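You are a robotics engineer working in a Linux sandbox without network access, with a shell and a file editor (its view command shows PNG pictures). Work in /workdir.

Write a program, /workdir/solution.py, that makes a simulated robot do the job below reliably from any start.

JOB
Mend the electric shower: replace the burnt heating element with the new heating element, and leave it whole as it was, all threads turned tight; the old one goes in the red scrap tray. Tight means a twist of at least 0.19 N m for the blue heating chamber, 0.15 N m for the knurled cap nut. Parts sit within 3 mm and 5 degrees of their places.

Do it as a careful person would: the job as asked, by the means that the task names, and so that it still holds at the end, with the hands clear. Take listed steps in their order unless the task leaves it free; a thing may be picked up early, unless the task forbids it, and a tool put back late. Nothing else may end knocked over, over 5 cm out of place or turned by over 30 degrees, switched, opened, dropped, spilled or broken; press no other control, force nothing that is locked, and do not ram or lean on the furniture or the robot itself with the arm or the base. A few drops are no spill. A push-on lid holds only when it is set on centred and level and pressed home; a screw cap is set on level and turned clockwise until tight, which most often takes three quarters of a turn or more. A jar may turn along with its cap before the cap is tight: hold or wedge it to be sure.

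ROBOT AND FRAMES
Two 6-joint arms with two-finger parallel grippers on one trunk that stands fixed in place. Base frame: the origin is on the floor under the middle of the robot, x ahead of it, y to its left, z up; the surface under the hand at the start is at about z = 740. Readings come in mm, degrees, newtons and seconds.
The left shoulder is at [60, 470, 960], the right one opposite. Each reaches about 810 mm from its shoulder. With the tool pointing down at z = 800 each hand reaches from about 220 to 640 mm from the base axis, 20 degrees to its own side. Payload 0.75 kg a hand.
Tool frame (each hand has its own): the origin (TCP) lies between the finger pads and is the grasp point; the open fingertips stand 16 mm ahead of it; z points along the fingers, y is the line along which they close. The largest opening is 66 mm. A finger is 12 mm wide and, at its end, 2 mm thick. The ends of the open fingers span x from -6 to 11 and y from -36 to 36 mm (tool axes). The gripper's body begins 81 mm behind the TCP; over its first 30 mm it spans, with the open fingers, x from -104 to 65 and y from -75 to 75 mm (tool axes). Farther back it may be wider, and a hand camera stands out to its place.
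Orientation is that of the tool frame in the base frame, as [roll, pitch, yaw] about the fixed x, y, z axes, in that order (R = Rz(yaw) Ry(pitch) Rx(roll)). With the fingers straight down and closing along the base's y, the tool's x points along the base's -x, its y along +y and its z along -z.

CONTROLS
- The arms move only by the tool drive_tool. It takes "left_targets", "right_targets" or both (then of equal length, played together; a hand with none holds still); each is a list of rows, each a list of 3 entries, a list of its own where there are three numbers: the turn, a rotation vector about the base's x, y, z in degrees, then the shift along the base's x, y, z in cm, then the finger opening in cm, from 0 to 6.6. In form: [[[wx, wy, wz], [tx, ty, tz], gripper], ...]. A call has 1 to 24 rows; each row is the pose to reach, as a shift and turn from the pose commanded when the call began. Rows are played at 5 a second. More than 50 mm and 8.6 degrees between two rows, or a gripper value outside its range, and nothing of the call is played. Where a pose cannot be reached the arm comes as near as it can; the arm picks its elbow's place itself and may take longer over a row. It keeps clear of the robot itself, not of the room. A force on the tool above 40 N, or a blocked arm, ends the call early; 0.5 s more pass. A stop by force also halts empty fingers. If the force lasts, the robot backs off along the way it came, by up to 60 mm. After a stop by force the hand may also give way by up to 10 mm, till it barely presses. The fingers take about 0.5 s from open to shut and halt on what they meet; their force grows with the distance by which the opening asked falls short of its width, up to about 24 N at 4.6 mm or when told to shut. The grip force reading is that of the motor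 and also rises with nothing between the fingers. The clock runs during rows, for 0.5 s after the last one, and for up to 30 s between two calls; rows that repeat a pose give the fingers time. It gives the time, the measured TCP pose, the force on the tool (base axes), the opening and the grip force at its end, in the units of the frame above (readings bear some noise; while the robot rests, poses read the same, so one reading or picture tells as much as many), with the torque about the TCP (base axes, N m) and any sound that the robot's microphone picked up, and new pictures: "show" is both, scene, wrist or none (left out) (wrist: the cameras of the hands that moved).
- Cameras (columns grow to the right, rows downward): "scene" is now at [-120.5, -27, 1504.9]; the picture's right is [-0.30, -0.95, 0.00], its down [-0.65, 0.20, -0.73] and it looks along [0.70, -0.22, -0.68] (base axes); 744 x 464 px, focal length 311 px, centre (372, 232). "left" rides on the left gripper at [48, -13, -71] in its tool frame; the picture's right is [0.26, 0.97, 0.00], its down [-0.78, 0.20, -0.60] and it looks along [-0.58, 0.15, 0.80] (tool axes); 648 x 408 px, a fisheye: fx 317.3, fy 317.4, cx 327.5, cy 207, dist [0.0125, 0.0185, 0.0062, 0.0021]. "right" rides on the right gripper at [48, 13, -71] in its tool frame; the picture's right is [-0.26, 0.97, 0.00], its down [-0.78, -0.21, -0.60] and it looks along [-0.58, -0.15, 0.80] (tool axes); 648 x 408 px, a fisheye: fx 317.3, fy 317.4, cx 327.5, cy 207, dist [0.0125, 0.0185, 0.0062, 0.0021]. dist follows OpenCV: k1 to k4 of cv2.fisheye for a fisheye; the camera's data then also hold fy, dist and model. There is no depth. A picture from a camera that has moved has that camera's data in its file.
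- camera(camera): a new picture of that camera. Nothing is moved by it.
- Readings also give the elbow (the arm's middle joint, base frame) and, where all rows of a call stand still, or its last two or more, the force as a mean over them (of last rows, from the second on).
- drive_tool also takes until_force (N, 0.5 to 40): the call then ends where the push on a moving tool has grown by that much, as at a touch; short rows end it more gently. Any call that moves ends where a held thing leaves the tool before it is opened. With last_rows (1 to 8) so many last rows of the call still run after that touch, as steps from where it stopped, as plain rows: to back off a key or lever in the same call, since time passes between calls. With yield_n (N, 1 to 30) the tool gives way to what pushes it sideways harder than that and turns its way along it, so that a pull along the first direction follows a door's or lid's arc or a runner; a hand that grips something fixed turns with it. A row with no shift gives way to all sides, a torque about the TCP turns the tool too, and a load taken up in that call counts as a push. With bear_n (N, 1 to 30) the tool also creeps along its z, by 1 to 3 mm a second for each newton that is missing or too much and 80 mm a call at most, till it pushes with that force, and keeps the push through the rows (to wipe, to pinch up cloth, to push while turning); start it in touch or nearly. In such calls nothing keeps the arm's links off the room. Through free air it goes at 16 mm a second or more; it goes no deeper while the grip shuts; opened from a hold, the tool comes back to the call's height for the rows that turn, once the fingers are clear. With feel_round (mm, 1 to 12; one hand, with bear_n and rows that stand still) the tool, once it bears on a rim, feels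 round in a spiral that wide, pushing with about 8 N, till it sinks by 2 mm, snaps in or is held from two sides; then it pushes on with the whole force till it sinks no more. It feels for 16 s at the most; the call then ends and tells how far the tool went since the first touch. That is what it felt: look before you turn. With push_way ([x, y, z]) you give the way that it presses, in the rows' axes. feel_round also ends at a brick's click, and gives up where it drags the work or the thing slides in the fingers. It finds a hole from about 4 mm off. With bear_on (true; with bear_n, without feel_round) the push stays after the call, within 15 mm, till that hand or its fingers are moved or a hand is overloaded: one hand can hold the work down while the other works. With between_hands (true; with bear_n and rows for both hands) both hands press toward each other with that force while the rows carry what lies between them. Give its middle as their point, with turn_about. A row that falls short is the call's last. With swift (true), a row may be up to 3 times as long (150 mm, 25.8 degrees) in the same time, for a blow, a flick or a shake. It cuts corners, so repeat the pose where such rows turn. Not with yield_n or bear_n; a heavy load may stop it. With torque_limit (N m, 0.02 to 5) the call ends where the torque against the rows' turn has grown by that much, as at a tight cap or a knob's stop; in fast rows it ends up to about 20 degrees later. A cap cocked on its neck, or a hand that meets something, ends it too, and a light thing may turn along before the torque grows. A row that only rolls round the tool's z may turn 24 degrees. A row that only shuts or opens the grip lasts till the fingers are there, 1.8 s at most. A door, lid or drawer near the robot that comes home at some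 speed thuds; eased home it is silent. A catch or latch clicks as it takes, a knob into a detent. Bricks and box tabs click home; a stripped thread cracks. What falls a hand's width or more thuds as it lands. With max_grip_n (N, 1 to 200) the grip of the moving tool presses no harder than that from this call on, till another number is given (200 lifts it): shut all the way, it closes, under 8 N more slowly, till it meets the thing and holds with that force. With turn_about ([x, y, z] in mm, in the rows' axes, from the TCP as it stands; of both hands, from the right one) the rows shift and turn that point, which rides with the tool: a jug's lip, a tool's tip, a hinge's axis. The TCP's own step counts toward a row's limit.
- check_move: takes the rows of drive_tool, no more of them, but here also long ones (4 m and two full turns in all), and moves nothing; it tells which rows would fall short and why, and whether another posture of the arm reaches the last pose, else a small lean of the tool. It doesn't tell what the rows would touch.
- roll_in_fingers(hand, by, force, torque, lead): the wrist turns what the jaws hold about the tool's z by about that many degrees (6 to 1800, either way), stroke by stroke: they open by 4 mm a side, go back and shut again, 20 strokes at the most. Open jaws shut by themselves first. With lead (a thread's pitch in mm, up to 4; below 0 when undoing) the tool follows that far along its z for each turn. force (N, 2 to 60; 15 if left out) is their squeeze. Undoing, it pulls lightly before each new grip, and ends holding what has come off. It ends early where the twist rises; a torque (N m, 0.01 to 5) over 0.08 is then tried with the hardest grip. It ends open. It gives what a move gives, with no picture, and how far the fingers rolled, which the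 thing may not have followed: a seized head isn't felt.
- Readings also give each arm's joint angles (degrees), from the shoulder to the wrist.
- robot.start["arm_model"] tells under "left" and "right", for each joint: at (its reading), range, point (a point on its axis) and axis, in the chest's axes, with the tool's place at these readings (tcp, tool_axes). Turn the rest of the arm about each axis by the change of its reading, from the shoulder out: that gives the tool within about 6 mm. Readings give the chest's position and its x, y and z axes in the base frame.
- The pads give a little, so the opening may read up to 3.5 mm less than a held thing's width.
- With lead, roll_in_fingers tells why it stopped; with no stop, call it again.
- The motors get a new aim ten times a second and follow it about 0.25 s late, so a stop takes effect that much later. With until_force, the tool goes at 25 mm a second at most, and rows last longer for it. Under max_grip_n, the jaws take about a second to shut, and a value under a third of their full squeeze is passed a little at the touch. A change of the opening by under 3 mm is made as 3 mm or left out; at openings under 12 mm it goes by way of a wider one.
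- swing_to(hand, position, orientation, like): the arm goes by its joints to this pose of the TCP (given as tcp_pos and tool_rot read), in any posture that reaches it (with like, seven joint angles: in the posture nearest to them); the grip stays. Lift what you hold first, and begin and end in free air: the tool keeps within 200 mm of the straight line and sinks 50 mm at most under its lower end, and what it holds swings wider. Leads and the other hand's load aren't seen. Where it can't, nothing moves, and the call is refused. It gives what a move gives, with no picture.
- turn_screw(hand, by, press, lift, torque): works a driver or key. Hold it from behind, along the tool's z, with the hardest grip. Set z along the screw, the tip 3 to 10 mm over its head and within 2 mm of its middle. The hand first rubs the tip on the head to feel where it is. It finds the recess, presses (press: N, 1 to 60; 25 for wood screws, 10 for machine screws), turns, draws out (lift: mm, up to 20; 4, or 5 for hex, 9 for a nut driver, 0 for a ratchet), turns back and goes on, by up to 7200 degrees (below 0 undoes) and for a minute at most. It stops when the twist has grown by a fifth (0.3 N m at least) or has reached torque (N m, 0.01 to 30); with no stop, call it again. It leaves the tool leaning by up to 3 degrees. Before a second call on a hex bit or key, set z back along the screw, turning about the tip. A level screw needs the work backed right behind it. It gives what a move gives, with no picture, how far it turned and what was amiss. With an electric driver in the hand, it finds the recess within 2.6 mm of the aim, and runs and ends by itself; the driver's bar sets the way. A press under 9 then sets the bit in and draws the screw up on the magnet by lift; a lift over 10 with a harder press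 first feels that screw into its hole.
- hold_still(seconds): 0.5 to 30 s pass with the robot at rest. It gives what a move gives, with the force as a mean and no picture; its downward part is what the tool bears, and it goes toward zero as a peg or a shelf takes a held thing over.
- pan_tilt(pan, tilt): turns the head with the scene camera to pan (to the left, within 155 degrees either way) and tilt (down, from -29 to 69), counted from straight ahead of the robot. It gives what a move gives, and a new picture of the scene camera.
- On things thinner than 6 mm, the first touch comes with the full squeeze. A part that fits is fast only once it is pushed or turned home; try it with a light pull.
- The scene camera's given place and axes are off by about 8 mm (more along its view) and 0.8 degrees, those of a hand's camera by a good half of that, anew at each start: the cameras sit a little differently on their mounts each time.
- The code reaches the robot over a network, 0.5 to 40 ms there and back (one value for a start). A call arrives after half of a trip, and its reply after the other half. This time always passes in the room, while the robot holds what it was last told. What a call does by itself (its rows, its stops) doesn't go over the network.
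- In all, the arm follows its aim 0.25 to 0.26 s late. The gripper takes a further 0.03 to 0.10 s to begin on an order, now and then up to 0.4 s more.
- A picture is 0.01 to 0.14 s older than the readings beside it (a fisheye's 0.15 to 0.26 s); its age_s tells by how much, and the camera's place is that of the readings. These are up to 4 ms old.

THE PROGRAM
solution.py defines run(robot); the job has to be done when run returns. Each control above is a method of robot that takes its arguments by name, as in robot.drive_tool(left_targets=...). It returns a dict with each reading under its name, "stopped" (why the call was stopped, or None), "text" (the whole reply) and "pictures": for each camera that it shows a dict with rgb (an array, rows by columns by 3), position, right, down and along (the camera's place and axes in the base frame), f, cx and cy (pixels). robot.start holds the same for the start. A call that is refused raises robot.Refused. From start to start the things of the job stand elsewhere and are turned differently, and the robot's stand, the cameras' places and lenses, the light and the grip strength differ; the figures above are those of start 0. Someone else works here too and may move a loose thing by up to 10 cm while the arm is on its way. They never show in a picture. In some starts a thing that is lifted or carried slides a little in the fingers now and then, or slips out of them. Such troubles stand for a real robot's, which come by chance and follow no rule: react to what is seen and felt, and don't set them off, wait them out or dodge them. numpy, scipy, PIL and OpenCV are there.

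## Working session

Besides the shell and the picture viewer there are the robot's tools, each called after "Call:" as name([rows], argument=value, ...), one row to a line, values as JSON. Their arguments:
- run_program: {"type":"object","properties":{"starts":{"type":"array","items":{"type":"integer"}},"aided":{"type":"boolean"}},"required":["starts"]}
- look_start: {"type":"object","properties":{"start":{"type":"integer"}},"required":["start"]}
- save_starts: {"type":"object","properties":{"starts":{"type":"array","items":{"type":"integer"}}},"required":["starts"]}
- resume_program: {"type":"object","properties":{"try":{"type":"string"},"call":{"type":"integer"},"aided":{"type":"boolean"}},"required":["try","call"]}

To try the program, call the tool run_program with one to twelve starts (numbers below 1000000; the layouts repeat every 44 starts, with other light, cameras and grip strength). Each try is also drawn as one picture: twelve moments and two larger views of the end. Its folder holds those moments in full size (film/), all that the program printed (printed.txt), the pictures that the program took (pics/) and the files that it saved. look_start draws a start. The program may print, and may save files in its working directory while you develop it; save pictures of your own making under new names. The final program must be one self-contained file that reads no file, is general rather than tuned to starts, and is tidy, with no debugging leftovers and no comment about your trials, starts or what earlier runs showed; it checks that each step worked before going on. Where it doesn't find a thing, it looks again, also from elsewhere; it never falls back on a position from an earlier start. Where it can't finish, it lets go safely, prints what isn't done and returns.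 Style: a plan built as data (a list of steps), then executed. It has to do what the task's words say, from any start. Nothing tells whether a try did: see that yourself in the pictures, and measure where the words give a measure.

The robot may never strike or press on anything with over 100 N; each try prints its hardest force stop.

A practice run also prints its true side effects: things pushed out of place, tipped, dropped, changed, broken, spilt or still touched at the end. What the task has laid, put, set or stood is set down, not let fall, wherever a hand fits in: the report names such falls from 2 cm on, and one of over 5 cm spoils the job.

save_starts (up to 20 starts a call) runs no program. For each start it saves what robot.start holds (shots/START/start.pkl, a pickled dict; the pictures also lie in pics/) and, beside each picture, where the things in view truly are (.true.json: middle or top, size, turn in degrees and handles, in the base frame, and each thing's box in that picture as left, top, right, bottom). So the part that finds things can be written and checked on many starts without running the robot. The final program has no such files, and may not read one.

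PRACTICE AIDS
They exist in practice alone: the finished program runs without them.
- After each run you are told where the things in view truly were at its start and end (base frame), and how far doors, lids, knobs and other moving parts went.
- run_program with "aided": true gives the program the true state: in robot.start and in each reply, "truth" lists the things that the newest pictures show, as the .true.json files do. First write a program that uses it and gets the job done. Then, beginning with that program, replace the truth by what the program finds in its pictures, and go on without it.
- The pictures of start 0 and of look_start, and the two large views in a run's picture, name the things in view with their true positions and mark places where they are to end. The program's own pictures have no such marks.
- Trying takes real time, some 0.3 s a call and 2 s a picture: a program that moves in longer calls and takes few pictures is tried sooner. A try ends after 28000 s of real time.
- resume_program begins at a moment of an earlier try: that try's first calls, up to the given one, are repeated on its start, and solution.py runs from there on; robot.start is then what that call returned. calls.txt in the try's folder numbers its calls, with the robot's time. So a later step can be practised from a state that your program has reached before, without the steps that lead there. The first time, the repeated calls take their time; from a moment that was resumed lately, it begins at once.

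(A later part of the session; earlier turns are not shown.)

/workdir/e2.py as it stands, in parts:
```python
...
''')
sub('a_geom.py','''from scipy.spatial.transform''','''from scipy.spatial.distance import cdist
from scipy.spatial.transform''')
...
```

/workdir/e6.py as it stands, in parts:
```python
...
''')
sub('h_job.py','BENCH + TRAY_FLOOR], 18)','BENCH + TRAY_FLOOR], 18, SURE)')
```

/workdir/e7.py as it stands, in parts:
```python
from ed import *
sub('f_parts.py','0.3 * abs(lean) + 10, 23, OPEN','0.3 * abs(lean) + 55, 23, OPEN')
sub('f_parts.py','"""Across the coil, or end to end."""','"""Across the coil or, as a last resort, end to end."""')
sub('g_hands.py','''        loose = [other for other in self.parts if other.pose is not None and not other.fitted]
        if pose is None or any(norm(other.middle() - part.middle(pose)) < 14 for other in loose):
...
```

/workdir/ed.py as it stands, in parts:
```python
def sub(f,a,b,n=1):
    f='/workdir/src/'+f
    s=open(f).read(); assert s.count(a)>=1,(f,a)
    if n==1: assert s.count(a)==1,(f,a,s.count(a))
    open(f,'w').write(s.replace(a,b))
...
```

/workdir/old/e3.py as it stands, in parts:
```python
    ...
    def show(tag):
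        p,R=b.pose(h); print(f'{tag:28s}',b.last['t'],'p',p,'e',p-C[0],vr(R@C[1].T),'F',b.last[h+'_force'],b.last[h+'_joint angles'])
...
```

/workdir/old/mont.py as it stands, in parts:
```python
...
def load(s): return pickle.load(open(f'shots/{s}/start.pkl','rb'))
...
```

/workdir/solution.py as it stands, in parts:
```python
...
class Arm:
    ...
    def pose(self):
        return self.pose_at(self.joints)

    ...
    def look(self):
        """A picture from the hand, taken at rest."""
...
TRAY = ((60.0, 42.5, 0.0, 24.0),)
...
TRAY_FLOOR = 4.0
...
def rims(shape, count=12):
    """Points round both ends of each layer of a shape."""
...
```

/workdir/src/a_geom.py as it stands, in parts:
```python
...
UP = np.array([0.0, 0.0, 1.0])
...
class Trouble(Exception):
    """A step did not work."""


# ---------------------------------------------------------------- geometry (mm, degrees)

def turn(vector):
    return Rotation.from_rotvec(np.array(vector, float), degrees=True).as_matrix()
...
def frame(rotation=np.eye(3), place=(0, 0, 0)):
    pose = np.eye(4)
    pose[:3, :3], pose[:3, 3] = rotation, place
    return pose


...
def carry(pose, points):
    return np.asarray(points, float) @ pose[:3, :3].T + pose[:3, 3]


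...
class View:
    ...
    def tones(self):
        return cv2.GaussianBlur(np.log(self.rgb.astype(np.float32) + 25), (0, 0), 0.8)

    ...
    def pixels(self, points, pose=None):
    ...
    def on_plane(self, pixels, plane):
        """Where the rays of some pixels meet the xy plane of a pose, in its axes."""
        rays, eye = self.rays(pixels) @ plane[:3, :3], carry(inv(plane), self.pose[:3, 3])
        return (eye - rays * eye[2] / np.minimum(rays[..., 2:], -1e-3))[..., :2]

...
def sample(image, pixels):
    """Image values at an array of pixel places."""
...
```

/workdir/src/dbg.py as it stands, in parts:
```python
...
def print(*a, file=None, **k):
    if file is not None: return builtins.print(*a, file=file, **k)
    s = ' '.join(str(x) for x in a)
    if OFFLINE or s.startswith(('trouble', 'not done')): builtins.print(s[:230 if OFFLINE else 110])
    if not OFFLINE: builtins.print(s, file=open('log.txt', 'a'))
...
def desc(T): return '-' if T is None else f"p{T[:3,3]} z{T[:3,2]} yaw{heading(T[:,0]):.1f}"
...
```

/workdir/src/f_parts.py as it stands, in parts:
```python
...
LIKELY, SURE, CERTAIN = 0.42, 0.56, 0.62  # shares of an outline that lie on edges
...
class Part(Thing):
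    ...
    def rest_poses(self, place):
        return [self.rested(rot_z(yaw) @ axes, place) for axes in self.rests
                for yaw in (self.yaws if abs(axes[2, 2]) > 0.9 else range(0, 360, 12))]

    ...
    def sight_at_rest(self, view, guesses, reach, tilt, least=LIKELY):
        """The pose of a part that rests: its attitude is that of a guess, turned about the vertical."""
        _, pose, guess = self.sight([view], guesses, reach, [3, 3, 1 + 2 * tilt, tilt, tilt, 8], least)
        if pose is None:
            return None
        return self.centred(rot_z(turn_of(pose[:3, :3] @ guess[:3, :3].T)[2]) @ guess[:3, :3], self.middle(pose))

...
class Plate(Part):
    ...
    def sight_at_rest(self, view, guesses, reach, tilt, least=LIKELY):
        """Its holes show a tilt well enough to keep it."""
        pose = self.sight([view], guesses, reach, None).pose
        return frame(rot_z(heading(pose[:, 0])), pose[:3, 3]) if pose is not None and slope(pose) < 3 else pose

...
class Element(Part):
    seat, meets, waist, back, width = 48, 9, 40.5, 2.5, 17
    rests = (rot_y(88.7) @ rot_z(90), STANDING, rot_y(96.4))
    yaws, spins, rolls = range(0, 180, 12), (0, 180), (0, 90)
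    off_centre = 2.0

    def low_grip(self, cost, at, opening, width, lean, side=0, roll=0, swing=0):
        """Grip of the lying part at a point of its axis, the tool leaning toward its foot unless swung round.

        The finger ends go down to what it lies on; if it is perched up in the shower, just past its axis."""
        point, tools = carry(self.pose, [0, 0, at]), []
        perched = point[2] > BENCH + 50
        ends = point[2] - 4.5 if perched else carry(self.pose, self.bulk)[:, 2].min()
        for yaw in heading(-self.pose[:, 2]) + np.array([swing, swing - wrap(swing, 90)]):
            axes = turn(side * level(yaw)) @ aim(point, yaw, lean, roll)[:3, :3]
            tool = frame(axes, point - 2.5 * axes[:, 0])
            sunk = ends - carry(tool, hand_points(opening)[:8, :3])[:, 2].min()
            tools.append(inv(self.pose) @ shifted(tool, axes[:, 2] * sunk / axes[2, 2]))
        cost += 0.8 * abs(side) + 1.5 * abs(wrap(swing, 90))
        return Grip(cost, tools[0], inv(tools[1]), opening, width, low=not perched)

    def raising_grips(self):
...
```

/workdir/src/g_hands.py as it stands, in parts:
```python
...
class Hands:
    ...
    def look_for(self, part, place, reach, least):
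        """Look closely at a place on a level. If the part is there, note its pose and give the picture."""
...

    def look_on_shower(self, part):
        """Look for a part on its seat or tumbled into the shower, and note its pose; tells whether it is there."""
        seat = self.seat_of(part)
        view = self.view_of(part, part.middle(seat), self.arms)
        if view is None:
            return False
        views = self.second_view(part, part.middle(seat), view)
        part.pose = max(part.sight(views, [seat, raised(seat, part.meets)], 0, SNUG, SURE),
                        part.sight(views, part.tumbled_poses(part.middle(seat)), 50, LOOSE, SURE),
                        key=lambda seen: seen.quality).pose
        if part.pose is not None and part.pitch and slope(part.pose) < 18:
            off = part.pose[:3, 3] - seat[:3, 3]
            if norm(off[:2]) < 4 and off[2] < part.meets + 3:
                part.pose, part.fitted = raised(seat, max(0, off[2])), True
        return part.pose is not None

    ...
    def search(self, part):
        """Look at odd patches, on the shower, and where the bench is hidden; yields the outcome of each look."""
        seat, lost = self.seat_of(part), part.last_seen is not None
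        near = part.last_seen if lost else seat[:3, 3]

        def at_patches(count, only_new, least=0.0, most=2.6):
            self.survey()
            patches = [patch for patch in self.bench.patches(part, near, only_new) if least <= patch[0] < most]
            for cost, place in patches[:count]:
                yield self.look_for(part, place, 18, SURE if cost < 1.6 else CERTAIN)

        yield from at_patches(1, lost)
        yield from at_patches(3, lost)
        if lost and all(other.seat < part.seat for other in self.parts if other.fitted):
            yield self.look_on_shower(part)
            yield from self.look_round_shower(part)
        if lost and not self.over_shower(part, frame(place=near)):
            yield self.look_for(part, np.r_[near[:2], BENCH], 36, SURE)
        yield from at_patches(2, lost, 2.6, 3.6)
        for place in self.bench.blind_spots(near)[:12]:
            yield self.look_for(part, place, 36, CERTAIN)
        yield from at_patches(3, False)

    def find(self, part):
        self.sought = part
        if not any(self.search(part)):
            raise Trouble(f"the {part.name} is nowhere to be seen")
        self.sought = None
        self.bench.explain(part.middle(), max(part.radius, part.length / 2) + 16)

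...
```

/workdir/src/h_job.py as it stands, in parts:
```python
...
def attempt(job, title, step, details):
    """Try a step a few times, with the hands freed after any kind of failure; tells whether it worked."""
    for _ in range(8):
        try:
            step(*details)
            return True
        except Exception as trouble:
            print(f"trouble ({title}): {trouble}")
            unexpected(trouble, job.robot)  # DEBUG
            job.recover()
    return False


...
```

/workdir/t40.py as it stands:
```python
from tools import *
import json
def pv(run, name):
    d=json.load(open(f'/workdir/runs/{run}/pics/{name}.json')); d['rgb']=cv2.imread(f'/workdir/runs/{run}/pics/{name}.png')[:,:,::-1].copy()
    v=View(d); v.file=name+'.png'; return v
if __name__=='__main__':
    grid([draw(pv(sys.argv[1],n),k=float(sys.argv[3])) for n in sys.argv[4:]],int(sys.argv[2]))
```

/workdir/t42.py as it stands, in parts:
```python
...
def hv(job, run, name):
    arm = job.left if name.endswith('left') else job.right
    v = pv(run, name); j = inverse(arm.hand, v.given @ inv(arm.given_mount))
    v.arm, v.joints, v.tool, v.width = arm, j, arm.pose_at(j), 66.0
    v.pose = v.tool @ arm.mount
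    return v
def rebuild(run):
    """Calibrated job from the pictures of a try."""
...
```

View /workdir/m.png

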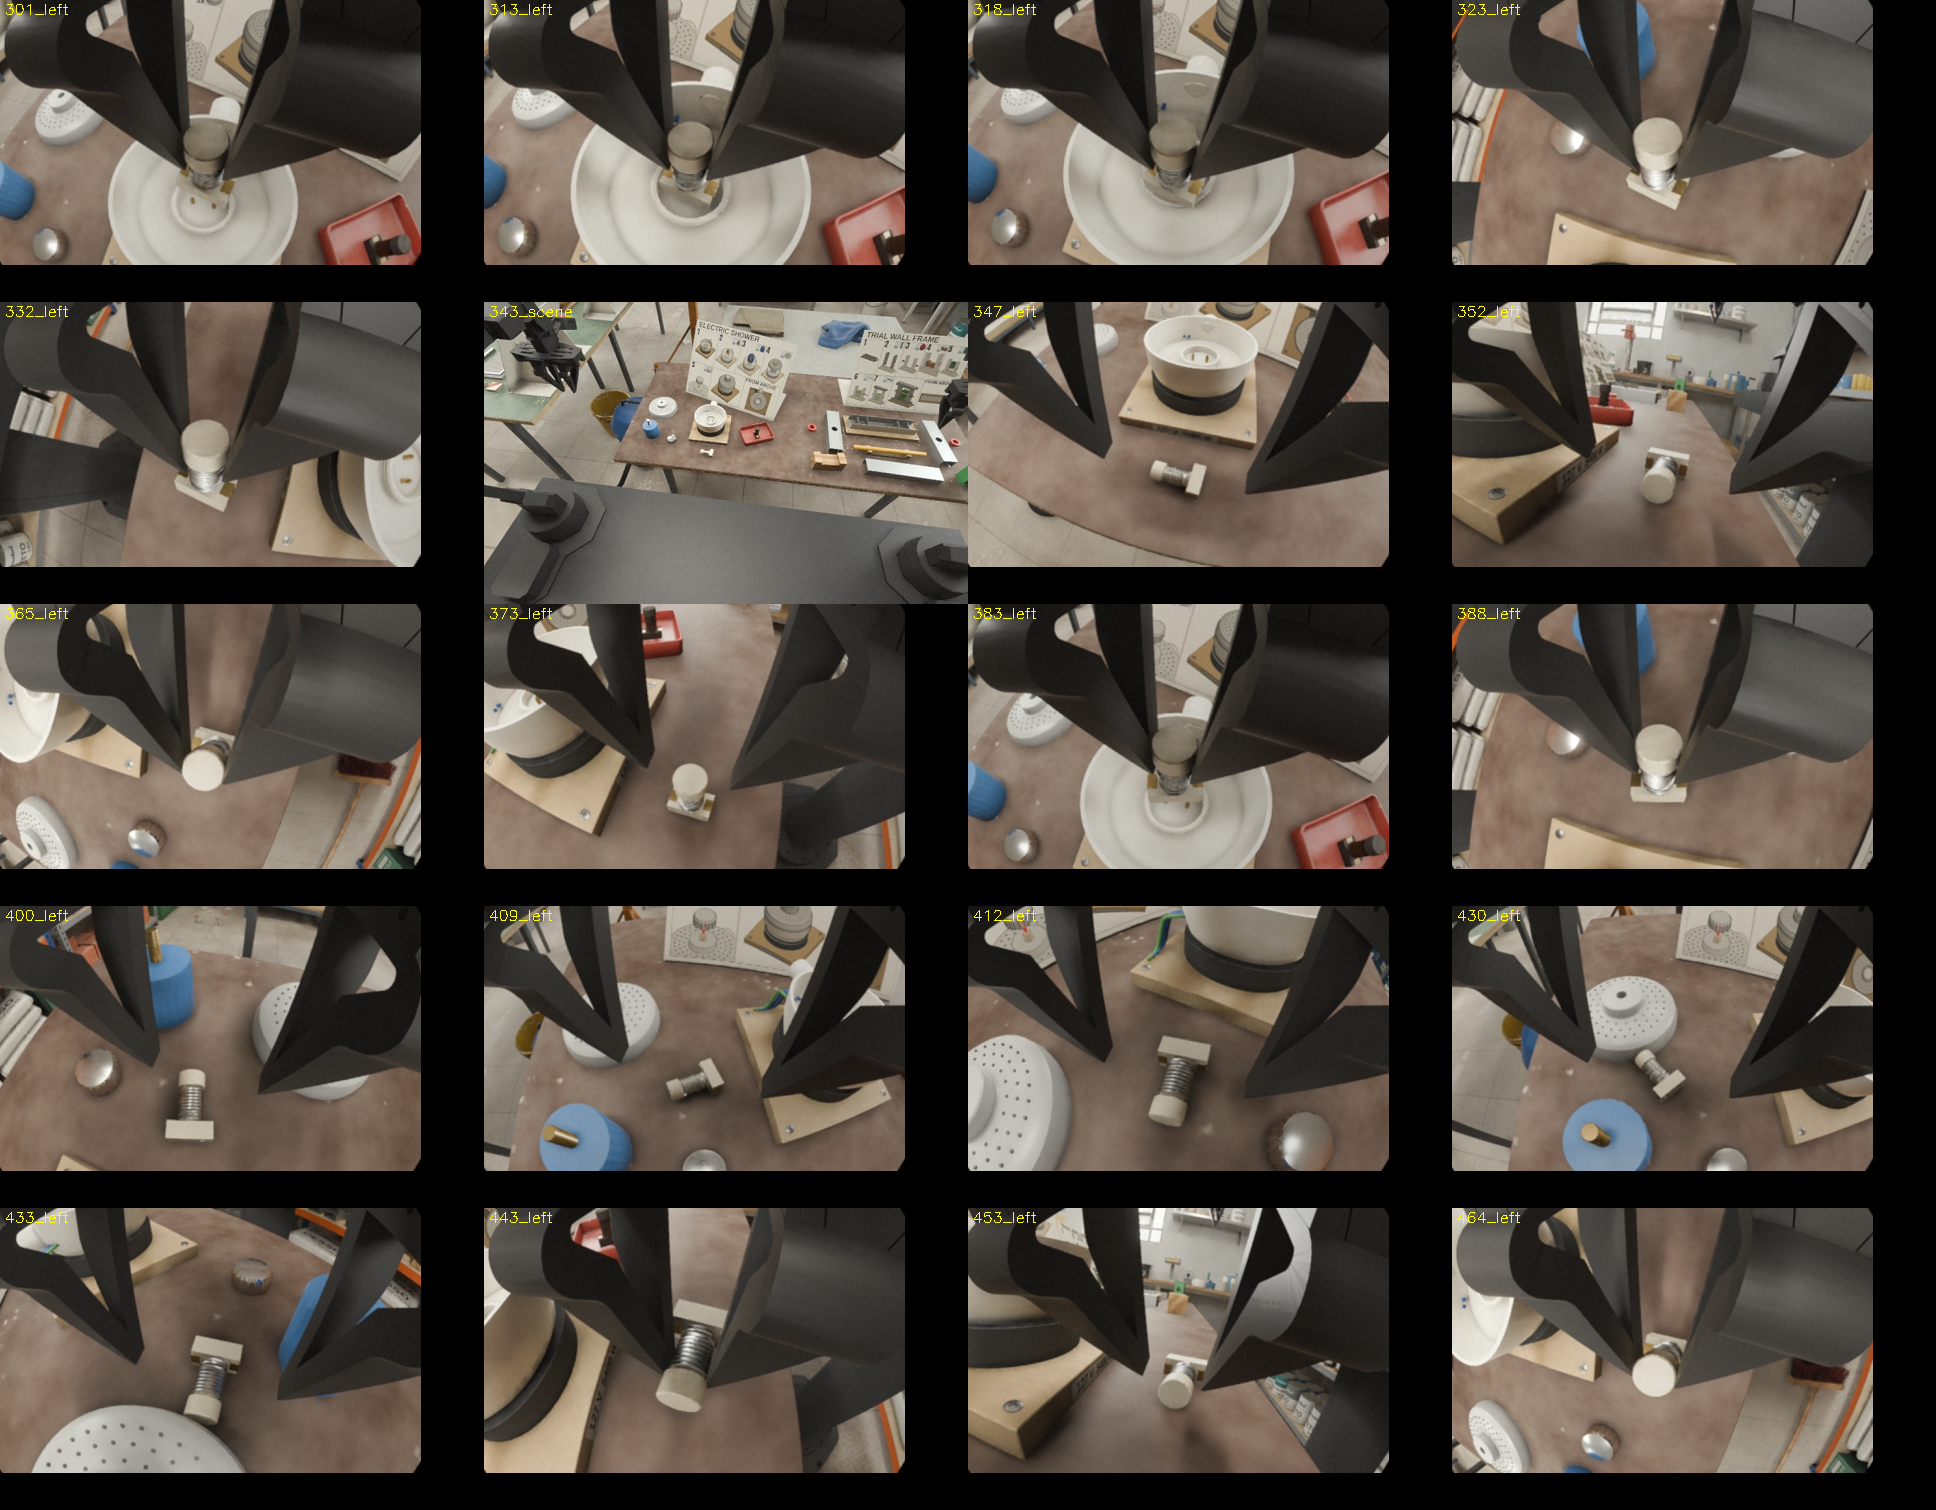

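```bash
cd /workdir && cat ed.py && cat > p1.py <<'E'
from ed import *
sub('f_parts.py','''    off_centre = 2.0

    def low_grip''','''    off_centre = 2.0

    def plausible(self, view, pose):
        """Both elements have one shape, but the burnt one is dark; in the fingers' shade that does not show."""
        inside = view.pixels(carry(pose, rims([(11, 6, 2, 9), (5, 0, 15, 21), (5, 0, 26, 32), (7, 0, 37, 44)])))
        blue = view.tones[..., 2]
        lightness = np.percentile(sample(blue, inside), 80) - 0.5 * np.percentile(blue[::4, ::4], 95) - 2.38
        return view.arm.load is self or lightness * np.sign(self.tone.mean()) > -0.03

    def low_grip''')
sub('g_hands.py','''    def look_on_shower(self, part):''','''    def look_in_tray(self, part):
        return self.tray.pose is not None and self.look_for(part, carry(self.tray.pose, TRAY_FLOOR * UP), 45, SURE)

    def look_on_shower(self, part):''')
sub('g_hands.py','''        """Look at odd patches, on the shower, and where the bench is hidden; yields the outcome of each look."""''',
'''        """Look at odd patches, in tray and shower, and where the bench is hidden; yields the outcome of each look."""''')
sub('g_hands.py','''        yield from at_patches(1, lost)
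        yield from at_patches(3, lost)
''','''        if lost and self.tray.pose is not None and norm((near - self.tray.pose[:3, 3])[:2]) < TRAY[0][0]:
            yield self.look_in_tray(part)
        yield from at_patches(1, lost)
        yield from at_patches(3, lost)
''')
sub('g_hands.py','''        yield from at_patches(2, lost, 2.6, 3.6)
''','''        yield self.look_in_tray(part)
        yield from at_patches(2, lost, 2.6, 3.6)
''')
sub('g_hands.py','''raise Trouble(f"the {part.name} is nowhere to be seen")''','''raise Missing(f"the {part.name} is nowhere to be seen")''')
sub('a_geom.py','''    """A step did not work."""
''','''    """A step did not work."""


class Missing(Trouble):
    """A search all over the bench has not found a part."""
''')
sub('h_job.py','''    for _ in range(8):
        try:
            step(*details)
            return True
        except Exception as trouble:
            print(f"trouble ({title}): {trouble}")
''','''    patience = 9
    while patience > 0:
        try:
            step(*details)
            return True
        except Exception as trouble:
            print(f"trouble ({title}): {trouble}")
            patience -= 3 if isinstance(trouble, Missing) else 1
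''')
E
python3 p1.py && python3 final.py && grep -n "view.arm\b\|\.arm," solution.py | head -20
```

```text
def sub(f,a,b,n=1):
    f='/workdir/src/'+f
    s=open(f).read(); assert s.count(a)>=1,(f,a)
    if n==1: assert s.count(a)==1,(f,a,s.count(a))
    open(f,'w').write(s.replace(a,b))
def between(f,a,b,new):
    f='/workdir/src/'+f
    s=open(f).read(); assert s.count(a)==1,(f,a,s.count(a)); i=s.index(a); j=s.index(b,i+len(a)) if b else len(s)
    open(f,'w').write(s[:i]+new+s[j:])
unused ['_', 'run']
undefined []
  local unused in edges {'pose'}
  local unused in plausible {'pose', 'view'}
  local unused in turned_away {'view'}
  local unused in attitude {'standing'}
  local unused in sight {'least', 'play'}
  local unused in sight_at_rest {'tilt', 'least'}
2033 lines; over 120: 0 longest 120
471:        view.arm, view.joints, view.tool, view.width = self, self.joints, self.pose, self.width
1146:        return view.arm.load is self or lightness * np.sign(self.tone.mean()) > -0.03
1273:        arm, axes, best = route.arm, part.attitude(route.standing, hold), (np.inf, None)
1293:            for cost, grip in sorted(((route.cost + self.rate_grip(route.arm, part, part.pose, grip), grip)
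1409:        other = self.view_of(part, place, [view.arm], lambda side: 0.0 if side @ first < 0.88 else np.inf)
1418:        sure = view.arm.calibrated
1583:        arm, part = route.arm, route.arm.load
1594:        arm, part = route.arm, route.arm.load
1622:            self.pick_up(route.arm, part, grip)
1709:            tool = self.plate_view(arm, holes, *attitude)
```

Call:
save_starts(starts=[30151])

```text
shots/30151: start.pkl, pics/000_scene.true.json, pics/000_right.true.json, pics/000_left.true.json
```

```bash
cd /workdir && cat > t50.py <<'E'
from t42 import *
run='042_start30151'
job=rebuild(run)
for name,place,reach in (('284_left',None,30),('292_left',None,30),('360_left',(362,-141,744),45),('319_left',None,30)):
    v=hv(job,run,name)
    if place is None:
        px={'284_left':(648-1-314,408-1-250),'292_left':(648-1-306,408-1-330),'319_left':(648-1-322,408-1-275)}[name]
        place=np.r_[v.on_plane(np.array(px,float),frame(place=(0,0,745))),740]
    for part in (job.burnt,job.new):
        t0=time.time(); p=part.sight_at_rest(v,part.rest_poses(np.array(place,float)),reach,1,SURE); print(name,part.name,desc(p),round(time.time()-t0,1))
# all saved sightings, by their true colour
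rows=pickle.load(open('tones.pkl','rb')); A=np.load('tones.npy'); val=A[:,3]-A[:,5]; new=A[:,0]>0
new=np.where(new&(val<-0.6)&np.array(['030_' in r[7] for r in rows]),False,new); new=np.where(~new&(val>-0.1),True,new)
from collections import Counter
C=Counter()
for r,n,h in zip(rows,new,A[:,1]):
    if h: continue
    v=lv(r[7]); v.arm=job.left
    C[('is new' if n else 'is burnt','as new',bool(job.new.plausible(v,r[8])),'as burnt',bool(job.burnt.plausible(v,r[8])))]+=1
print(C)
E
timeout 550 python3 t50.py 2>&1 | grep -v "spray plate\|^shower\|^tray\|calib" | cut -c1-220
```

```text
cal left [ 0.   -0.27 -0.28  1.7   1.41  4.04  0.13  0.33  0.35 -0.41 -0.09 -0.18 -9.1  -0.78  4.08] [0.67 0.65 1.9  2.01 1.64 1.02] 7
cal right [ 0.   -0.28 -0.26  3.29 -0.62 -1.92 -4.84 -3.83  9.48  0.14 -0.16 -0.11 -6.67 17.53  2.25] [0.45 0.6  2.01 0.66 0.26 0.26] 7
   sight burnt element [(0.41, -0.11), (0.39, -0.11), (0.36, -0.11), (0.35, 0.02), (0.26, 0.02)] p[378.39 176.43 755.87] z[-0.99 -0.01 -0.11] yaw1.0
284_left burnt element - 2.1
   sight new element [(0.79, 1.0), (0.77, 1.0), (0.67, 1.0), (0.64, 1.0), (0.41, -0.11)] p[358.66 174.01 740.34] z[-0. -0.  1.] yaw114.0
284_left new element p[358.61 173.92 740.34] z[0. 0. 1.] yaw114.0 2.1
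   sight burnt element [(0.34, 0.02), (0.34, 0.02), (0.34, -0.11)] p[362.19 167.53 748.02] z[0.63 0.78 0.02] yaw141.1
292_left burnt element - 2.3
   sight new element [(0.69, 1.0), (0.68, 1.0), (0.68, 1.0), (0.51, 0.02), (0.48, 1.0)] p[359.1  175.29 740.34] z[-0.01  0.    1.  ] yaw111.6
292_left new element p[358.87 175.34 740.34] z[0. 0. 1.] yaw111.6 2.7
   sight burnt element [(0.72, 0.02), (0.52, 0.02), (0.51, -0.11), (0.47, -0.11), (0.45, -0.11)] p[ 360.69 -130.52  750.43] z[-0.13  0.99  0.02] yaw-172.7
360_left burnt element p[ 360.69 -130.52  750.39] z[-0.13  0.99  0.02] yaw-172.7 1.5
   sight new element [(0.83, 0.02), (0.8, 0.02), (0.5, -0.11)] p[ 329.   -141.47  750.54] z[ 0.99 -0.11  0.02] yaw83.9
360_left new element p[ 329.   -141.47  750.57] z[ 0.99 -0.11  0.02] yaw83.9 1.6
   sight burnt element [(0.29, 1.0)] p[321.31 -55.25 739.85] z[-0. -0.  1.] yaw156.8
319_left burnt element - 2.3
   sight new element [(0.75, 0.02), (0.74, 0.02), (0.74, 0.02), (0.64, -0.11), (0.59, 0.02)] p[326.18 -15.98 748.37] z[-0.32 -0.95  0.02] yaw-18.4
319_left new element p[326.18 -15.98 748.39] z[-0.32 -0.95  0.02] yaw-18.4 2.2
Counter({('is new', 'as new', True, 'as burnt', False): 618, ('is burnt', 'as new', False, 'as burnt', True): 367, ('is burnt', 'as new', True, 'as burnt', True): 2, ('is new', 'as new', True, 'as burnt', True): 1})
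```

```bash
cd /workdir && cp -r src old/src_043 && cp solution.py old/solution_final_c.py && grep -c "DEBUG\|INJECT" solution.py
```

```text
0
```

Call:
run_program(starts=[30151,40003,41018,42033,43048,44063,45078,46093,47108,48123,49138,50153])

```text
start 30151: the program ran to its end; ended at 629 s after 396 calls; force stops 0; side effects: none; picture: runs/044_start30151/film.png
truly, at the start (base frame, mm): grey spray plate middle [425.0, 45.0, 840.0], turned -90.0 degrees; new heating element middle [278.0, -11.0, 749.0], turned 101.0 degrees; knurled cap nut middle [425.0, 45.0, 868.0], turned -90.0 degrees; scrap top [362.0, -141.0, 744.0], turned -18.0 degrees; red scrap tray middle [362.0, -141.0, 752.0], turned -18.0 degrees; leaflet middle [667.0, 67.0, 873.0], turned -75.0 degrees; notched timber block middle [310.0, -400.0, 765.0], turned -86.0 degrees
truly, at the end (base frame, mm): grey spray plate middle [425.0, 44.0, 840.0], turned -91.0 degrees; knurled cap nut middle [425.0, 45.0, 868.0], turned 80.0 degrees; burnt heating element middle [365.0, -134.0, 767.0], turned -160.0 degrees; scrap top [362.0, -141.0, 744.0], turned -18.0 degrees; notched timber block middle [310.0, -400.0, 765.0], turned -86.0 degrees; punched steel stud middle [465.0, -440.0, 757.0], turned -3.0 degrees; yellow conduit middle [394.0, -635.0, 762.0], turned -90.0 degrees; head track middle [310.0, -660.0, 755.0], turned -92.0 degrees; red grommet middle [480.0, -360.0, 749.0], turned -90.0 degrees
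done: find the shower
done: measure the shower
done: match the right arm to the left
done: stand the new element ready
done: take off the cap nut
done: take off the spray plate
done: take off the heating chamber
done: see how the burnt element sits
done: put the burnt element in the scrap tray
done: plug in the new element
done: screw on the heating chamber
done: set on the spray plate
done: screw on the cap nut
done: take the hands clear

start 40003: the program ran to its end; ended at 633 s after 397 calls; force stops 0; side effects: none; picture: runs/044_start40003/film.png
truly, at the start (base frame, mm): grey spray plate middle [425.0, 95.0, 840.0], turned -90.0 degrees; new heating element middle [399.0, -5.0, 749.0], turned -67.0 degrees; knurled cap nut middle [425.0, 95.0, 868.0], turned -90.0 degrees; scrap top [318.0, -164.0, 744.0], turned -75.0 degrees; red scrap tray middle [318.0, -164.0, 752.0], turned -75.0 degrees; leaflet middle [678.0, 151.0, 873.0], turned -94.0 degrees; notched timber block middle [310.0, -350.0, 765.0], turned -86.0 degrees
truly, at the end (base frame, mm): grey spray plate middle [425.0, 95.0, 840.0], turned -90.0 degrees; knurled cap nut middle [425.0, 95.0, 868.0], turned 179.0 degrees; burnt heating element middle [319.0, -163.0, 767.0], turned -159.0 degrees; scrap top [318.0, -164.0, 744.0], turned -75.0 degrees; notched timber block middle [310.0, -350.0, 765.0], turned -86.0 degrees; yellow conduit middle [394.0, -585.0, 762.0], turned -90.0 degrees; head track middle [310.0, -610.0, 755.0], turned -92.0 degrees; punched steel stud middle [465.0, -390.0, 757.0], turned -3.0 degrees; red grommet middle [480.0, -310.0, 749.0], turned -90.0 degrees; red scrap tray middle [318.0, -164.0, 752.0], turned -75.0 degrees
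done: find the shower
done: measure the shower
done: match the right arm to the left
done: stand the new element ready
done: take off the cap nut
done: take off the spray plate
done: take off the heating chamber
done: see how the burnt element sits
done: put the burnt element in the scrap tray
done: plug in the new element
done: screw on the heating chamber
done: set on the spray plate
done: screw on the cap nut
done: take the hands clear

start 41018: the program ran to its end; ended at 655 s after 417 calls; force stops 0; side effects: none; picture: runs/044_start41018/film.png
truly, at the start (base frame, mm): grey spray plate middle [425.0, 45.0, 840.0], turned -90.0 degrees; new heating element middle [281.0, -100.0, 749.0], turned -26.0 degrees; knurled cap nut middle [425.0, 45.0, 868.0], turned -90.0 degrees; scrap top [491.0, -95.0, 744.0], turned -88.0 degrees; red scrap tray middle [491.0, -95.0, 752.0], turned -88.0 degrees; notched timber block middle [310.0, -400.0, 765.0], turned -86.0 degrees; red grommet middle [480.0, -360.0, 749.0], turned -90.0 degrees; punched steel stud middle [465.0, -440.0, 757.0], turned -3.0 degrees; leaflet middle [695.0, -60.0, 873.0], turned -97.0 degrees
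truly, at the end (base frame, mm): grey spray plate middle [426.0, 45.0, 840.0], turned -91.0 degrees; knurled cap nut middle [425.0, 45.0, 868.0], turned 150.0 degrees; burnt heating element middle [462.0, -97.0, 767.0], turned -138.0 degrees; scrap top [491.0, -95.0, 744.0], turned -88.0 degrees; notched timber block middle [310.0, -400.0, 765.0], turned -86.0 degrees; punched steel stud middle [465.0, -440.0, 757.0], turned -3.0 degrees; yellow conduit middle [394.0, -635.0, 762.0], turned -90.0 degrees; head track middle [310.0, -660.0, 755.0], turned -92.0 degrees; red grommet middle [480.0, -360.0, 749.0], turned -90.0 degrees
done: find the shower
done: measure the shower
done: match the right arm to the left
done: stand the new element ready
done: take off the cap nut
done: take off the spray plate
done: take off the heating chamber
done: see how the burnt element sits
done: put the burnt element in the scrap tray
done: plug in the new element
done: screw on the heating chamber
done: set on the spray plate
done: screw on the cap nut
done: take the hands clear

start 42033: the program ran to its end; ended at 694 s after 440 calls; force stops 0; side effects: none; picture: runs/044_start42033/film.png
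truly, at the start (base frame, mm): grey spray plate middle [375.0, -5.0, 840.0], turned -90.0 degrees; new heating element middle [262.0, 45.0, 749.0], turned -21.0 degrees; knurled cap nut middle [375.0, -5.0, 868.0], turned -90.0 degrees; scrap top [316.0, -173.0, 744.0], turned -156.0 degrees; red scrap tray middle [316.0, -173.0, 752.0], turned -156.0 degrees; leaflet middle [604.0, -2.0, 873.0], turned -82.0 degrees; red grommet middle [430.0, -410.0, 749.0], turned -90.0 degrees; notched timber block middle [260.0, -450.0, 765.0], turned -86.0 degrees
truly, at the end (base frame, mm): grey spray plate middle [375.0, -4.0, 840.0], turned -90.0 degrees; knurled cap nut middle [375.0, -5.0, 868.0], turned 178.0 degrees; burnt heating element middle [309.0, -164.0, 767.0], turned -159.0 degrees; scrap top [316.0, -173.0, 744.0], turned -156.0 degrees; notched timber block middle [260.0, -450.0, 765.0], turned -86.0 degrees; punched steel stud middle [415.0, -490.0, 757.0], turned -3.0 degrees; red grommet middle [430.0, -410.0, 749.0], turned -90.0 degrees; yellow conduit middle [344.0, -685.0, 762.0], turned -90.0 degrees; head track middle [260.0, -710.0, 755.0], turned -92.0 degrees; red scrap tray middle [316.0, -173.0, 752.0], turned -156.0 degrees
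done: find the shower
done: measure the shower
done: match the right arm to the left
done: stand the new element ready
done: take off the cap nut
done: take off the spray plate
done: take off the heating chamber
done: see how the burnt element sits
done: put the burnt element in the scrap tray
done: plug in the new element
done: screw on the heating chamber
done: set on the spray plate
done: screw on the cap nut
done: take the hands clear

start 43048: the program ran to its end; ended at 747 s after 482 calls; force stops 0; side effects: none; picture: runs/044_start43048/film.png
truly, at the start (base frame, mm): grey spray plate middle [425.0, 45.0, 840.0], turned -90.0 degrees; new heating element middle [317.0, 1.0, 749.0], turned -168.0 degrees; knurled cap nut middle [425.0, 45.0, 868.0], turned -90.0 degrees; scrap top [386.0, -120.0, 744.0], turned 93.0 degrees; red scrap tray middle [386.0, -120.0, 752.0], turned 93.0 degrees; leaflet middle [613.0, 116.0, 873.0], turned -93.0 degrees; notched timber block middle [310.0, -400.0, 765.0], turned -86.0 degrees
truly, at the end (base frame, mm): grey spray plate middle [424.0, 46.0, 840.0], turned -60.0 degrees; knurled cap nut middle [425.0, 45.0, 868.0], turned 55.0 degrees; burnt heating element middle [392.0, -122.0, 767.0], turned -140.0 degrees; scrap top [386.0, -120.0, 744.0], turned 93.0 degrees; notched timber block middle [310.0, -400.0, 765.0], turned -86.0 degrees; punched steel stud middle [465.0, -440.0, 757.0], turned -3.0 degrees; yellow conduit middle [394.0, -635.0, 762.0], turned -90.0 degrees; head track middle [310.0, -660.0, 755.0], turned -92.0 degrees; red grommet middle [480.0, -360.0, 749.0], turned -90.0 degrees
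done: find the shower
done: measure the shower
done: match the right arm to the left
trouble (stand the new element ready): the new element is not where it was
done: stand the new element ready
done: take off the cap nut
done: take off the spray plate
done: take off the heating chamber
done: see how the burnt element sits
done: put the burnt element in the scrap tray
trouble (plug in the new element): the new element does not snap in
done: plug in the new element
done: screw on the heating chamber
done: set on the spray plate
done: screw on the cap nut
done: take the hands clear

start 44063: the program ran to its end; ended at 698 s after 421 calls; force stops 0; side effects: none; picture: runs/044_start44063/film.png
truly, at the start (base frame, mm): grey spray plate middle [425.0, 45.0, 840.0], turned -90.0 degrees; new heating element middle [407.0, -268.0, 749.0], turned 46.0 degrees; knurled cap nut middle [425.0, 45.0, 868.0], turned -90.0 degrees; scrap top [417.0, -132.0, 744.0], turned 93.0 degrees; red scrap tray middle [417.0, -132.0, 752.0], turned 93.0 degrees; leaflet middle [642.0, 132.0, 873.0], turned -97.0 degrees; notched timber block middle [310.0, -400.0, 765.0], turned -86.0 degrees; red grommet middle [480.0, -360.0, 749.0], turned -90.0 degrees; punched steel stud middle [465.0, -440.0, 757.0], turned -3.0 degrees
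truly, at the end (base frame, mm): grey spray plate middle [426.0, 45.0, 840.0], turned -91.0 degrees; knurled cap nut middle [425.0, 45.0, 868.0], turned 53.0 degrees; burnt heating element middle [423.0, -136.0, 767.0], turned -139.0 degrees; scrap top [417.0, -132.0, 744.0], turned 93.0 degrees; notched timber block middle [310.0, -400.0, 765.0], turned -86.0 degrees; punched steel stud middle [465.0, -440.0, 757.0], turned -3.0 degrees; yellow conduit middle [394.0, -635.0, 762.0], turned -90.0 degrees; head track middle [310.0, -660.0, 755.0], turned -92.0 degrees; red grommet middle [480.0, -360.0, 749.0], turned -90.0 degrees
done: find the shower
done: measure the shower
done: match the right arm to the left
done: stand the new element ready
done: take off the cap nut
done: take off the spray plate
done: take off the heating chamber
done: see how the burnt element sits
done: put the burnt element in the scrap tray
done: plug in the new element
done: screw on the heating chamber
done: set on the spray plate
done: screw on the cap nut
done: take the hands clear

start 45078: the program ran to its end; ended at 629 s after 417 calls; force stops 0; side effects: none; picture: runs/044_start45078/film.png
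truly, at the start (base frame, mm): grey spray plate middle [425.0, 95.0, 840.0], turned -90.0 degrees; new heating element middle [386.0, -59.0, 749.0], turned 34.0 degrees; knurled cap nut middle [425.0, 95.0, 868.0], turned -90.0 degrees; scrap top [366.0, -202.0, 744.0], turned -173.0 degrees; red scrap tray middle [366.0, -202.0, 752.0], turned -173.0 degrees; notched timber block middle [310.0, -350.0, 765.0], turned -86.0 degrees; leaflet middle [636.0, 185.0, 873.0], turned -94.0 degrees
truly, at the end (base frame, mm): grey spray plate middle [426.0, 94.0, 840.0], turned -90.0 degrees; knurled cap nut middle [425.0, 95.0, 868.0], turned -120.0 degrees; burnt heating element middle [353.0, -181.0, 767.0], turned -161.0 degrees; scrap top [366.0, -202.0, 744.0], turned -173.0 degrees; notched timber block middle [310.0, -350.0, 765.0], turned -86.0 degrees; yellow conduit middle [394.0, -585.0, 762.0], turned -90.0 degrees; head track middle [310.0, -610.0, 755.0], turned -92.0 degrees; punched steel stud middle [465.0, -390.0, 757.0], turned -3.0 degrees; red grommet middle [480.0, -310.0, 749.0], turned -90.0 degrees; red scrap tray middle [366.0, -202.0, 752.0], turned -173.0 degrees
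done: find the shower
done: measure the shower
done: match the right arm to the left
done: stand the new element ready
done: take off the cap nut
done: take off the spray plate
done: take off the heating chamber
done: see how the burnt element sits
done: put the burnt element in the scrap tray
done: plug in the new element
done: screw on the heating chamber
done: set on the spray plate
done: screw on the cap nut
done: take the hands clear

start 46093: the program ran to its end; ended at 670 s after 428 calls; force stops 0; side effects: none; picture: runs/044_start46093/film.png
truly, at the start (base frame, mm): grey spray plate middle [425.0, 145.0, 840.0], turned -90.0 degrees; new heating element middle [436.0, 13.0, 749.0], turned 174.0 degrees; knurled cap nut middle [425.0, 145.0, 868.0], turned -90.0 degrees; scrap top [369.0, -136.0, 744.0], turned -61.0 degrees; red scrap tray middle [369.0, -136.0, 752.0], turned -61.0 degrees; notched timber block middle [310.0, -300.0, 765.0], turned -86.0 degrees; red grommet middle [480.0, -260.0, 749.0], turned -90.0 degrees; punched steel stud middle [465.0, -340.0, 757.0], turned -3.0 degrees; leaflet middle [617.0, 165.0, 873.0], turned -95.0 degrees
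truly, at the end (base frame, mm): grey spray plate middle [426.0, 145.0, 840.0], turned -90.0 degrees; knurled cap nut middle [425.0, 145.0, 868.0], turned -63.0 degrees; burnt heating element middle [382.0, -133.0, 767.0], turned -159.0 degrees; scrap top [369.0, -136.0, 744.0], turned -61.0 degrees; head track middle [310.0, -560.0, 755.0], turned -92.0 degrees; yellow conduit middle [394.0, -535.0, 762.0], turned -90.0 degrees; notched timber block middle [310.0, -300.0, 765.0], turned -86.0 degrees; punched steel stud middle [465.0, -340.0, 757.0], turned -3.0 degrees; red grommet middle [480.0, -260.0, 749.0], turned -90.0 degrees
done: find the shower
done: measure the shower
done: match the right arm to the left
trouble (stand the new element ready): the new element is not where it was
done: stand the new element ready
done: take off the cap nut
trouble (take off the spray plate): the spray plate slipped from the fingers
done: take off the spray plate
done: take off the heating chamber
done: see how the burnt element sits
done: put the burnt element in the scrap tray
done: plug in the new element
done: screw on the heating chamber
done: set on the spray plate
done: screw on the cap nut
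done: take the hands clear

start 47108: the program ran to its end; ended at 824 s after 495 calls; force stops 0; side effects: none; picture: runs/044_start47108/film.png
truly, at the start (base frame, mm): grey spray plate middle [525.0, 145.0, 840.0], turned -90.0 degrees; new heating element middle [370.0, -97.0, 749.0], turned 77.0 degrees; knurled cap nut middle [525.0, 145.0, 868.0], turned -90.0 degrees; scrap top [484.0, -56.0, 744.0], turned 136.0 degrees; red scrap tray middle [484.0, -56.0, 752.0], turned 136.0 degrees; notched timber block middle [410.0, -300.0, 765.0], turned -86.0 degrees
truly, at the end (base frame, mm): grey spray plate middle [525.0, 144.0, 840.0], turned -92.0 degrees; knurled cap nut middle [525.0, 145.0, 868.0], turned 70.0 degrees; burnt heating element middle [480.0, -59.0, 767.0], turned -158.0 degrees; scrap top [484.0, -56.0, 744.0], turned 136.0 degrees; head track middle [410.0, -560.0, 755.0], turned -92.0 degrees; yellow conduit middle [494.0, -535.0, 762.0], turned -90.0 degrees; notched timber block middle [410.0, -300.0, 765.0], turned -86.0 degrees; punched steel stud middle [565.0, -340.0, 757.0], turned -3.0 degrees
done: find the shower
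done: measure the shower
done: match the right arm to the left
done: stand the new element ready
done: take off the cap nut
done: take off the spray plate
done: take off the heating chamber
done: see how the burnt element sits
done: put the burnt element in the scrap tray
trouble (plug in the new element): the new element lies askew in the fingers
done: plug in the new element
done: screw on the heating chamber
done: set on the spray plate
done: screw on the cap nut
done: take the hands clear

start 48123: the program ran to its end; ended at 775 s after 468 calls; force stops 0; side effects: none; picture: runs/044_start48123/film.png
truly, at the start (base frame, mm): grey spray plate middle [525.0, 145.0, 840.0], turned -90.0 degrees; new heating element middle [383.0, 59.0, 749.0], turned -2.0 degrees; knurled cap nut middle [525.0, 145.0, 868.0], turned -90.0 degrees; scrap top [507.0, -42.0, 744.0], turned 31.0 degrees; red scrap tray middle [507.0, -42.0, 752.0], turned 31.0 degrees; notched timber block middle [410.0, -300.0, 765.0], turned -86.0 degrees
truly, at the end (base frame, mm): grey spray plate middle [526.0, 144.0, 840.0], turned -90.0 degrees; knurled cap nut middle [525.0, 145.0, 868.0], turned -75.0 degrees; burnt heating element middle [512.0, -39.0, 767.0], turned -159.0 degrees; scrap top [507.0, -42.0, 744.0], turned 31.0 degrees; head track middle [410.0, -560.0, 755.0], turned -92.0 degrees; notched timber block middle [410.0, -300.0, 765.0], turned -86.0 degrees; yellow conduit middle [494.0, -535.0, 762.0], turned -90.0 degrees; punched steel stud middle [565.0, -340.0, 757.0], turned -3.0 degrees
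done: find the shower
done: measure the shower
done: match the right arm to the left
done: stand the new element ready
done: take off the cap nut
done: take off the spray plate
done: take off the heating chamber
done: see how the burnt element sits
done: put the burnt element in the scrap tray
done: plug in the new element
trouble (screw on the heating chamber): the heating chamber is not where it was
done: screw on the heating chamber
done: set on the spray plate
trouble (screw on the cap nut): the cap nut slipped from the fingers
done: screw on the cap nut
done: take the hands clear

start 49138: the program ran to its end; ended at 690 s after 436 calls; force stops 0; side effects: none; picture: runs/044_start49138/film.png
truly, at the start (base frame, mm): grey spray plate middle [475.0, 95.0, 840.0], turned -90.0 degrees; new heating element middle [525.0, -98.0, 749.0], turned -84.0 degrees; knurled cap nut middle [475.0, 95.0, 868.0], turned -90.0 degrees; scrap top [387.0, -87.0, 744.0], turned 162.0 degrees; red scrap tray middle [387.0, -87.0, 752.0], turned 162.0 degrees; notched timber block middle [360.0, -350.0, 765.0], turned -86.0 degrees; red grommet middle [530.0, -310.0, 749.0], turned -90.0 degrees; leaflet middle [678.0, 37.0, 873.0], turned -87.0 degrees; punched steel stud middle [515.0, -390.0, 757.0], turned -3.0 degrees
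truly, at the end (base frame, mm): grey spray plate middle [475.0, 95.0, 840.0], turned -90.0 degrees; knurled cap nut middle [475.0, 95.0, 868.0], turned -98.0 degrees; burnt heating element middle [387.0, -90.0, 767.0], turned -178.0 degrees; scrap top [387.0, -87.0, 744.0], turned 162.0 degrees; notched timber block middle [360.0, -350.0, 765.0], turned -86.0 degrees; head track middle [360.0, -610.0, 755.0], turned -92.0 degrees; yellow conduit middle [444.0, -585.0, 762.0], turned -90.0 degrees; punched steel stud middle [515.0, -390.0, 757.0], turned -3.0 degrees; red grommet middle [530.0, -310.0, 749.0], turned -90.0 degrees
done: find the shower
done: measure the shower
done: match the right arm to the left
done: stand the new element ready
done: take off the cap nut
done: take off the spray plate
done: take off the heating chamber
done: see how the burnt element sits
done: put the burnt element in the scrap tray
done: plug in the new element
done: screw on the heating chamber
done: set on the spray plate
done: screw on the cap nut
done: take the hands clear

start 50153: the program ran to its end; ended at 612 s after 407 calls; force stops 0; side effects: none; picture: runs/044_start50153/film.png
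truly, at the start (base frame, mm): grey spray plate middle [425.0, 45.0, 840.0], turned -90.0 degrees; new heating element middle [296.0, 35.0, 749.0], turned -48.0 degrees; knurled cap nut middle [425.0, 45.0, 868.0], turned -90.0 degrees; scrap top [390.0, -108.0, 744.0], turned -76.0 degrees; red scrap tray middle [390.0, -108.0, 752.0], turned -76.0 degrees; notched timber block middle [310.0, -400.0, 765.0], turned -86.0 degrees; red grommet middle [480.0, -360.0, 749.0], turned -90.0 degrees; leaflet middle [678.0, 102.0, 873.0], turned -102.0 degrees; punched steel stud middle [465.0, -440.0, 757.0], turned -3.0 degrees
truly, at the end (base frame, mm): grey spray plate middle [426.0, 45.0, 840.0], turned -90.0 degrees; knurled cap nut middle [425.0, 45.0, 868.0], turned -70.0 degrees; burnt heating element middle [389.0, -108.0, 767.0], turned -141.0 degrees; scrap top [390.0, -108.0, 744.0], turned -76.0 degrees; notched timber block middle [310.0, -400.0, 765.0], turned -86.0 degrees; punched steel stud middle [465.0, -440.0, 757.0], turned -3.0 degrees; yellow conduit middle [394.0, -635.0, 762.0], turned -90.0 degrees; head track middle [310.0, -660.0, 755.0], turned -92.0 degrees; red grommet middle [480.0, -360.0, 749.0], turned -90.0 degrees
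done: find the shower
done: measure the shower
done: match the right arm to the left
done: stand the new element ready
done: take off the cap nut
done: take off the spray plate
done: take off the heating chamber
done: see how the burnt element sits
done: put the burnt element in the scrap tray
done: plug in the new element
done: screw on the heating chamber
done: set on the spray plate
done: screw on the cap nut
done: take the hands clear
```

View /workdir/runs/044_start43048/film.png

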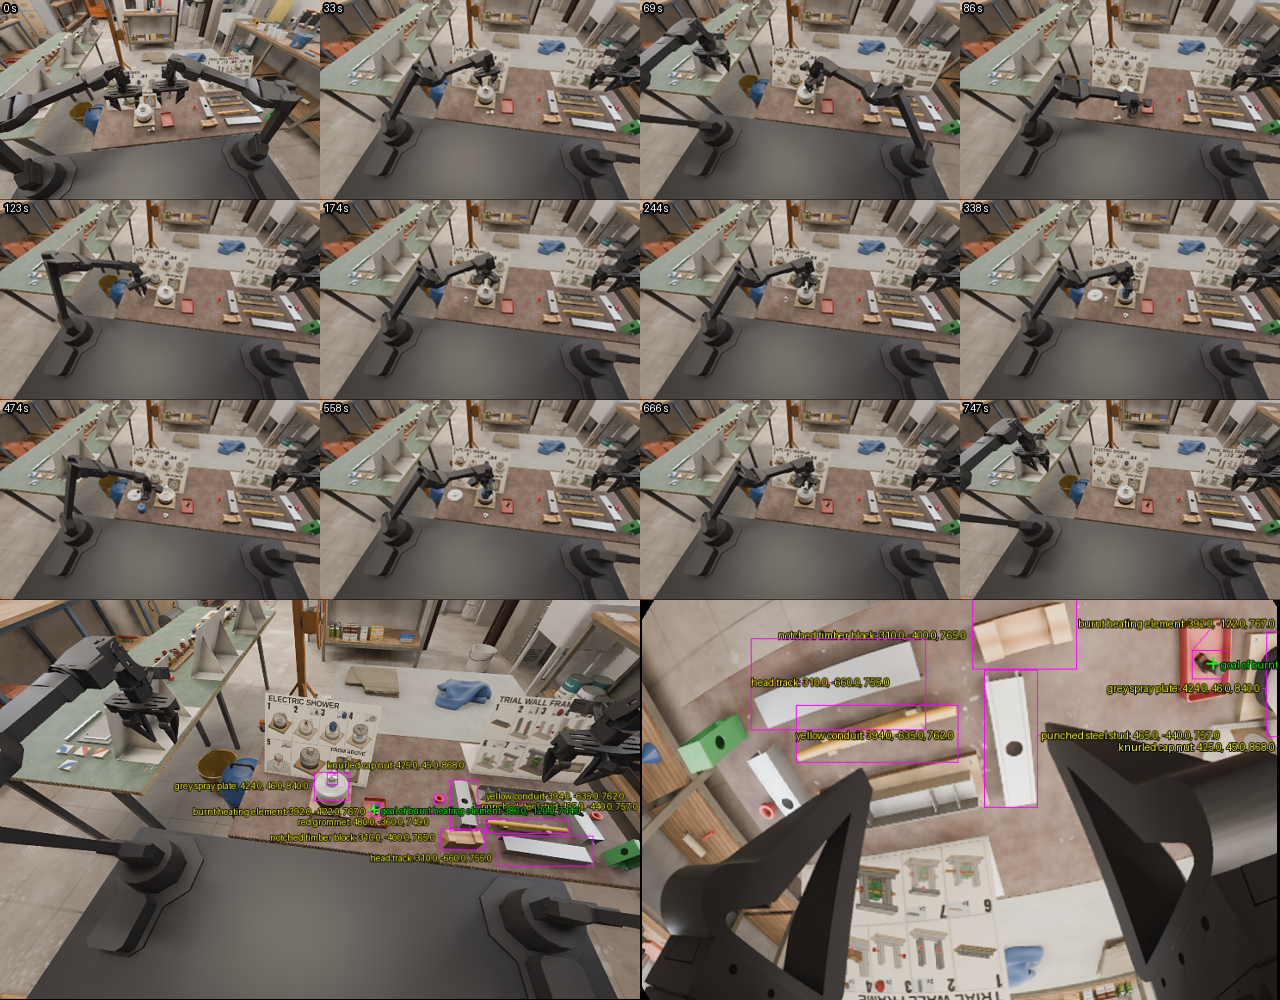

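Call:
save_starts(starts=[43048])

```text
shots/43048: start.pkl, pics/000_scene.true.json, pics/000_right.true.json, pics/000_left.true.json
```

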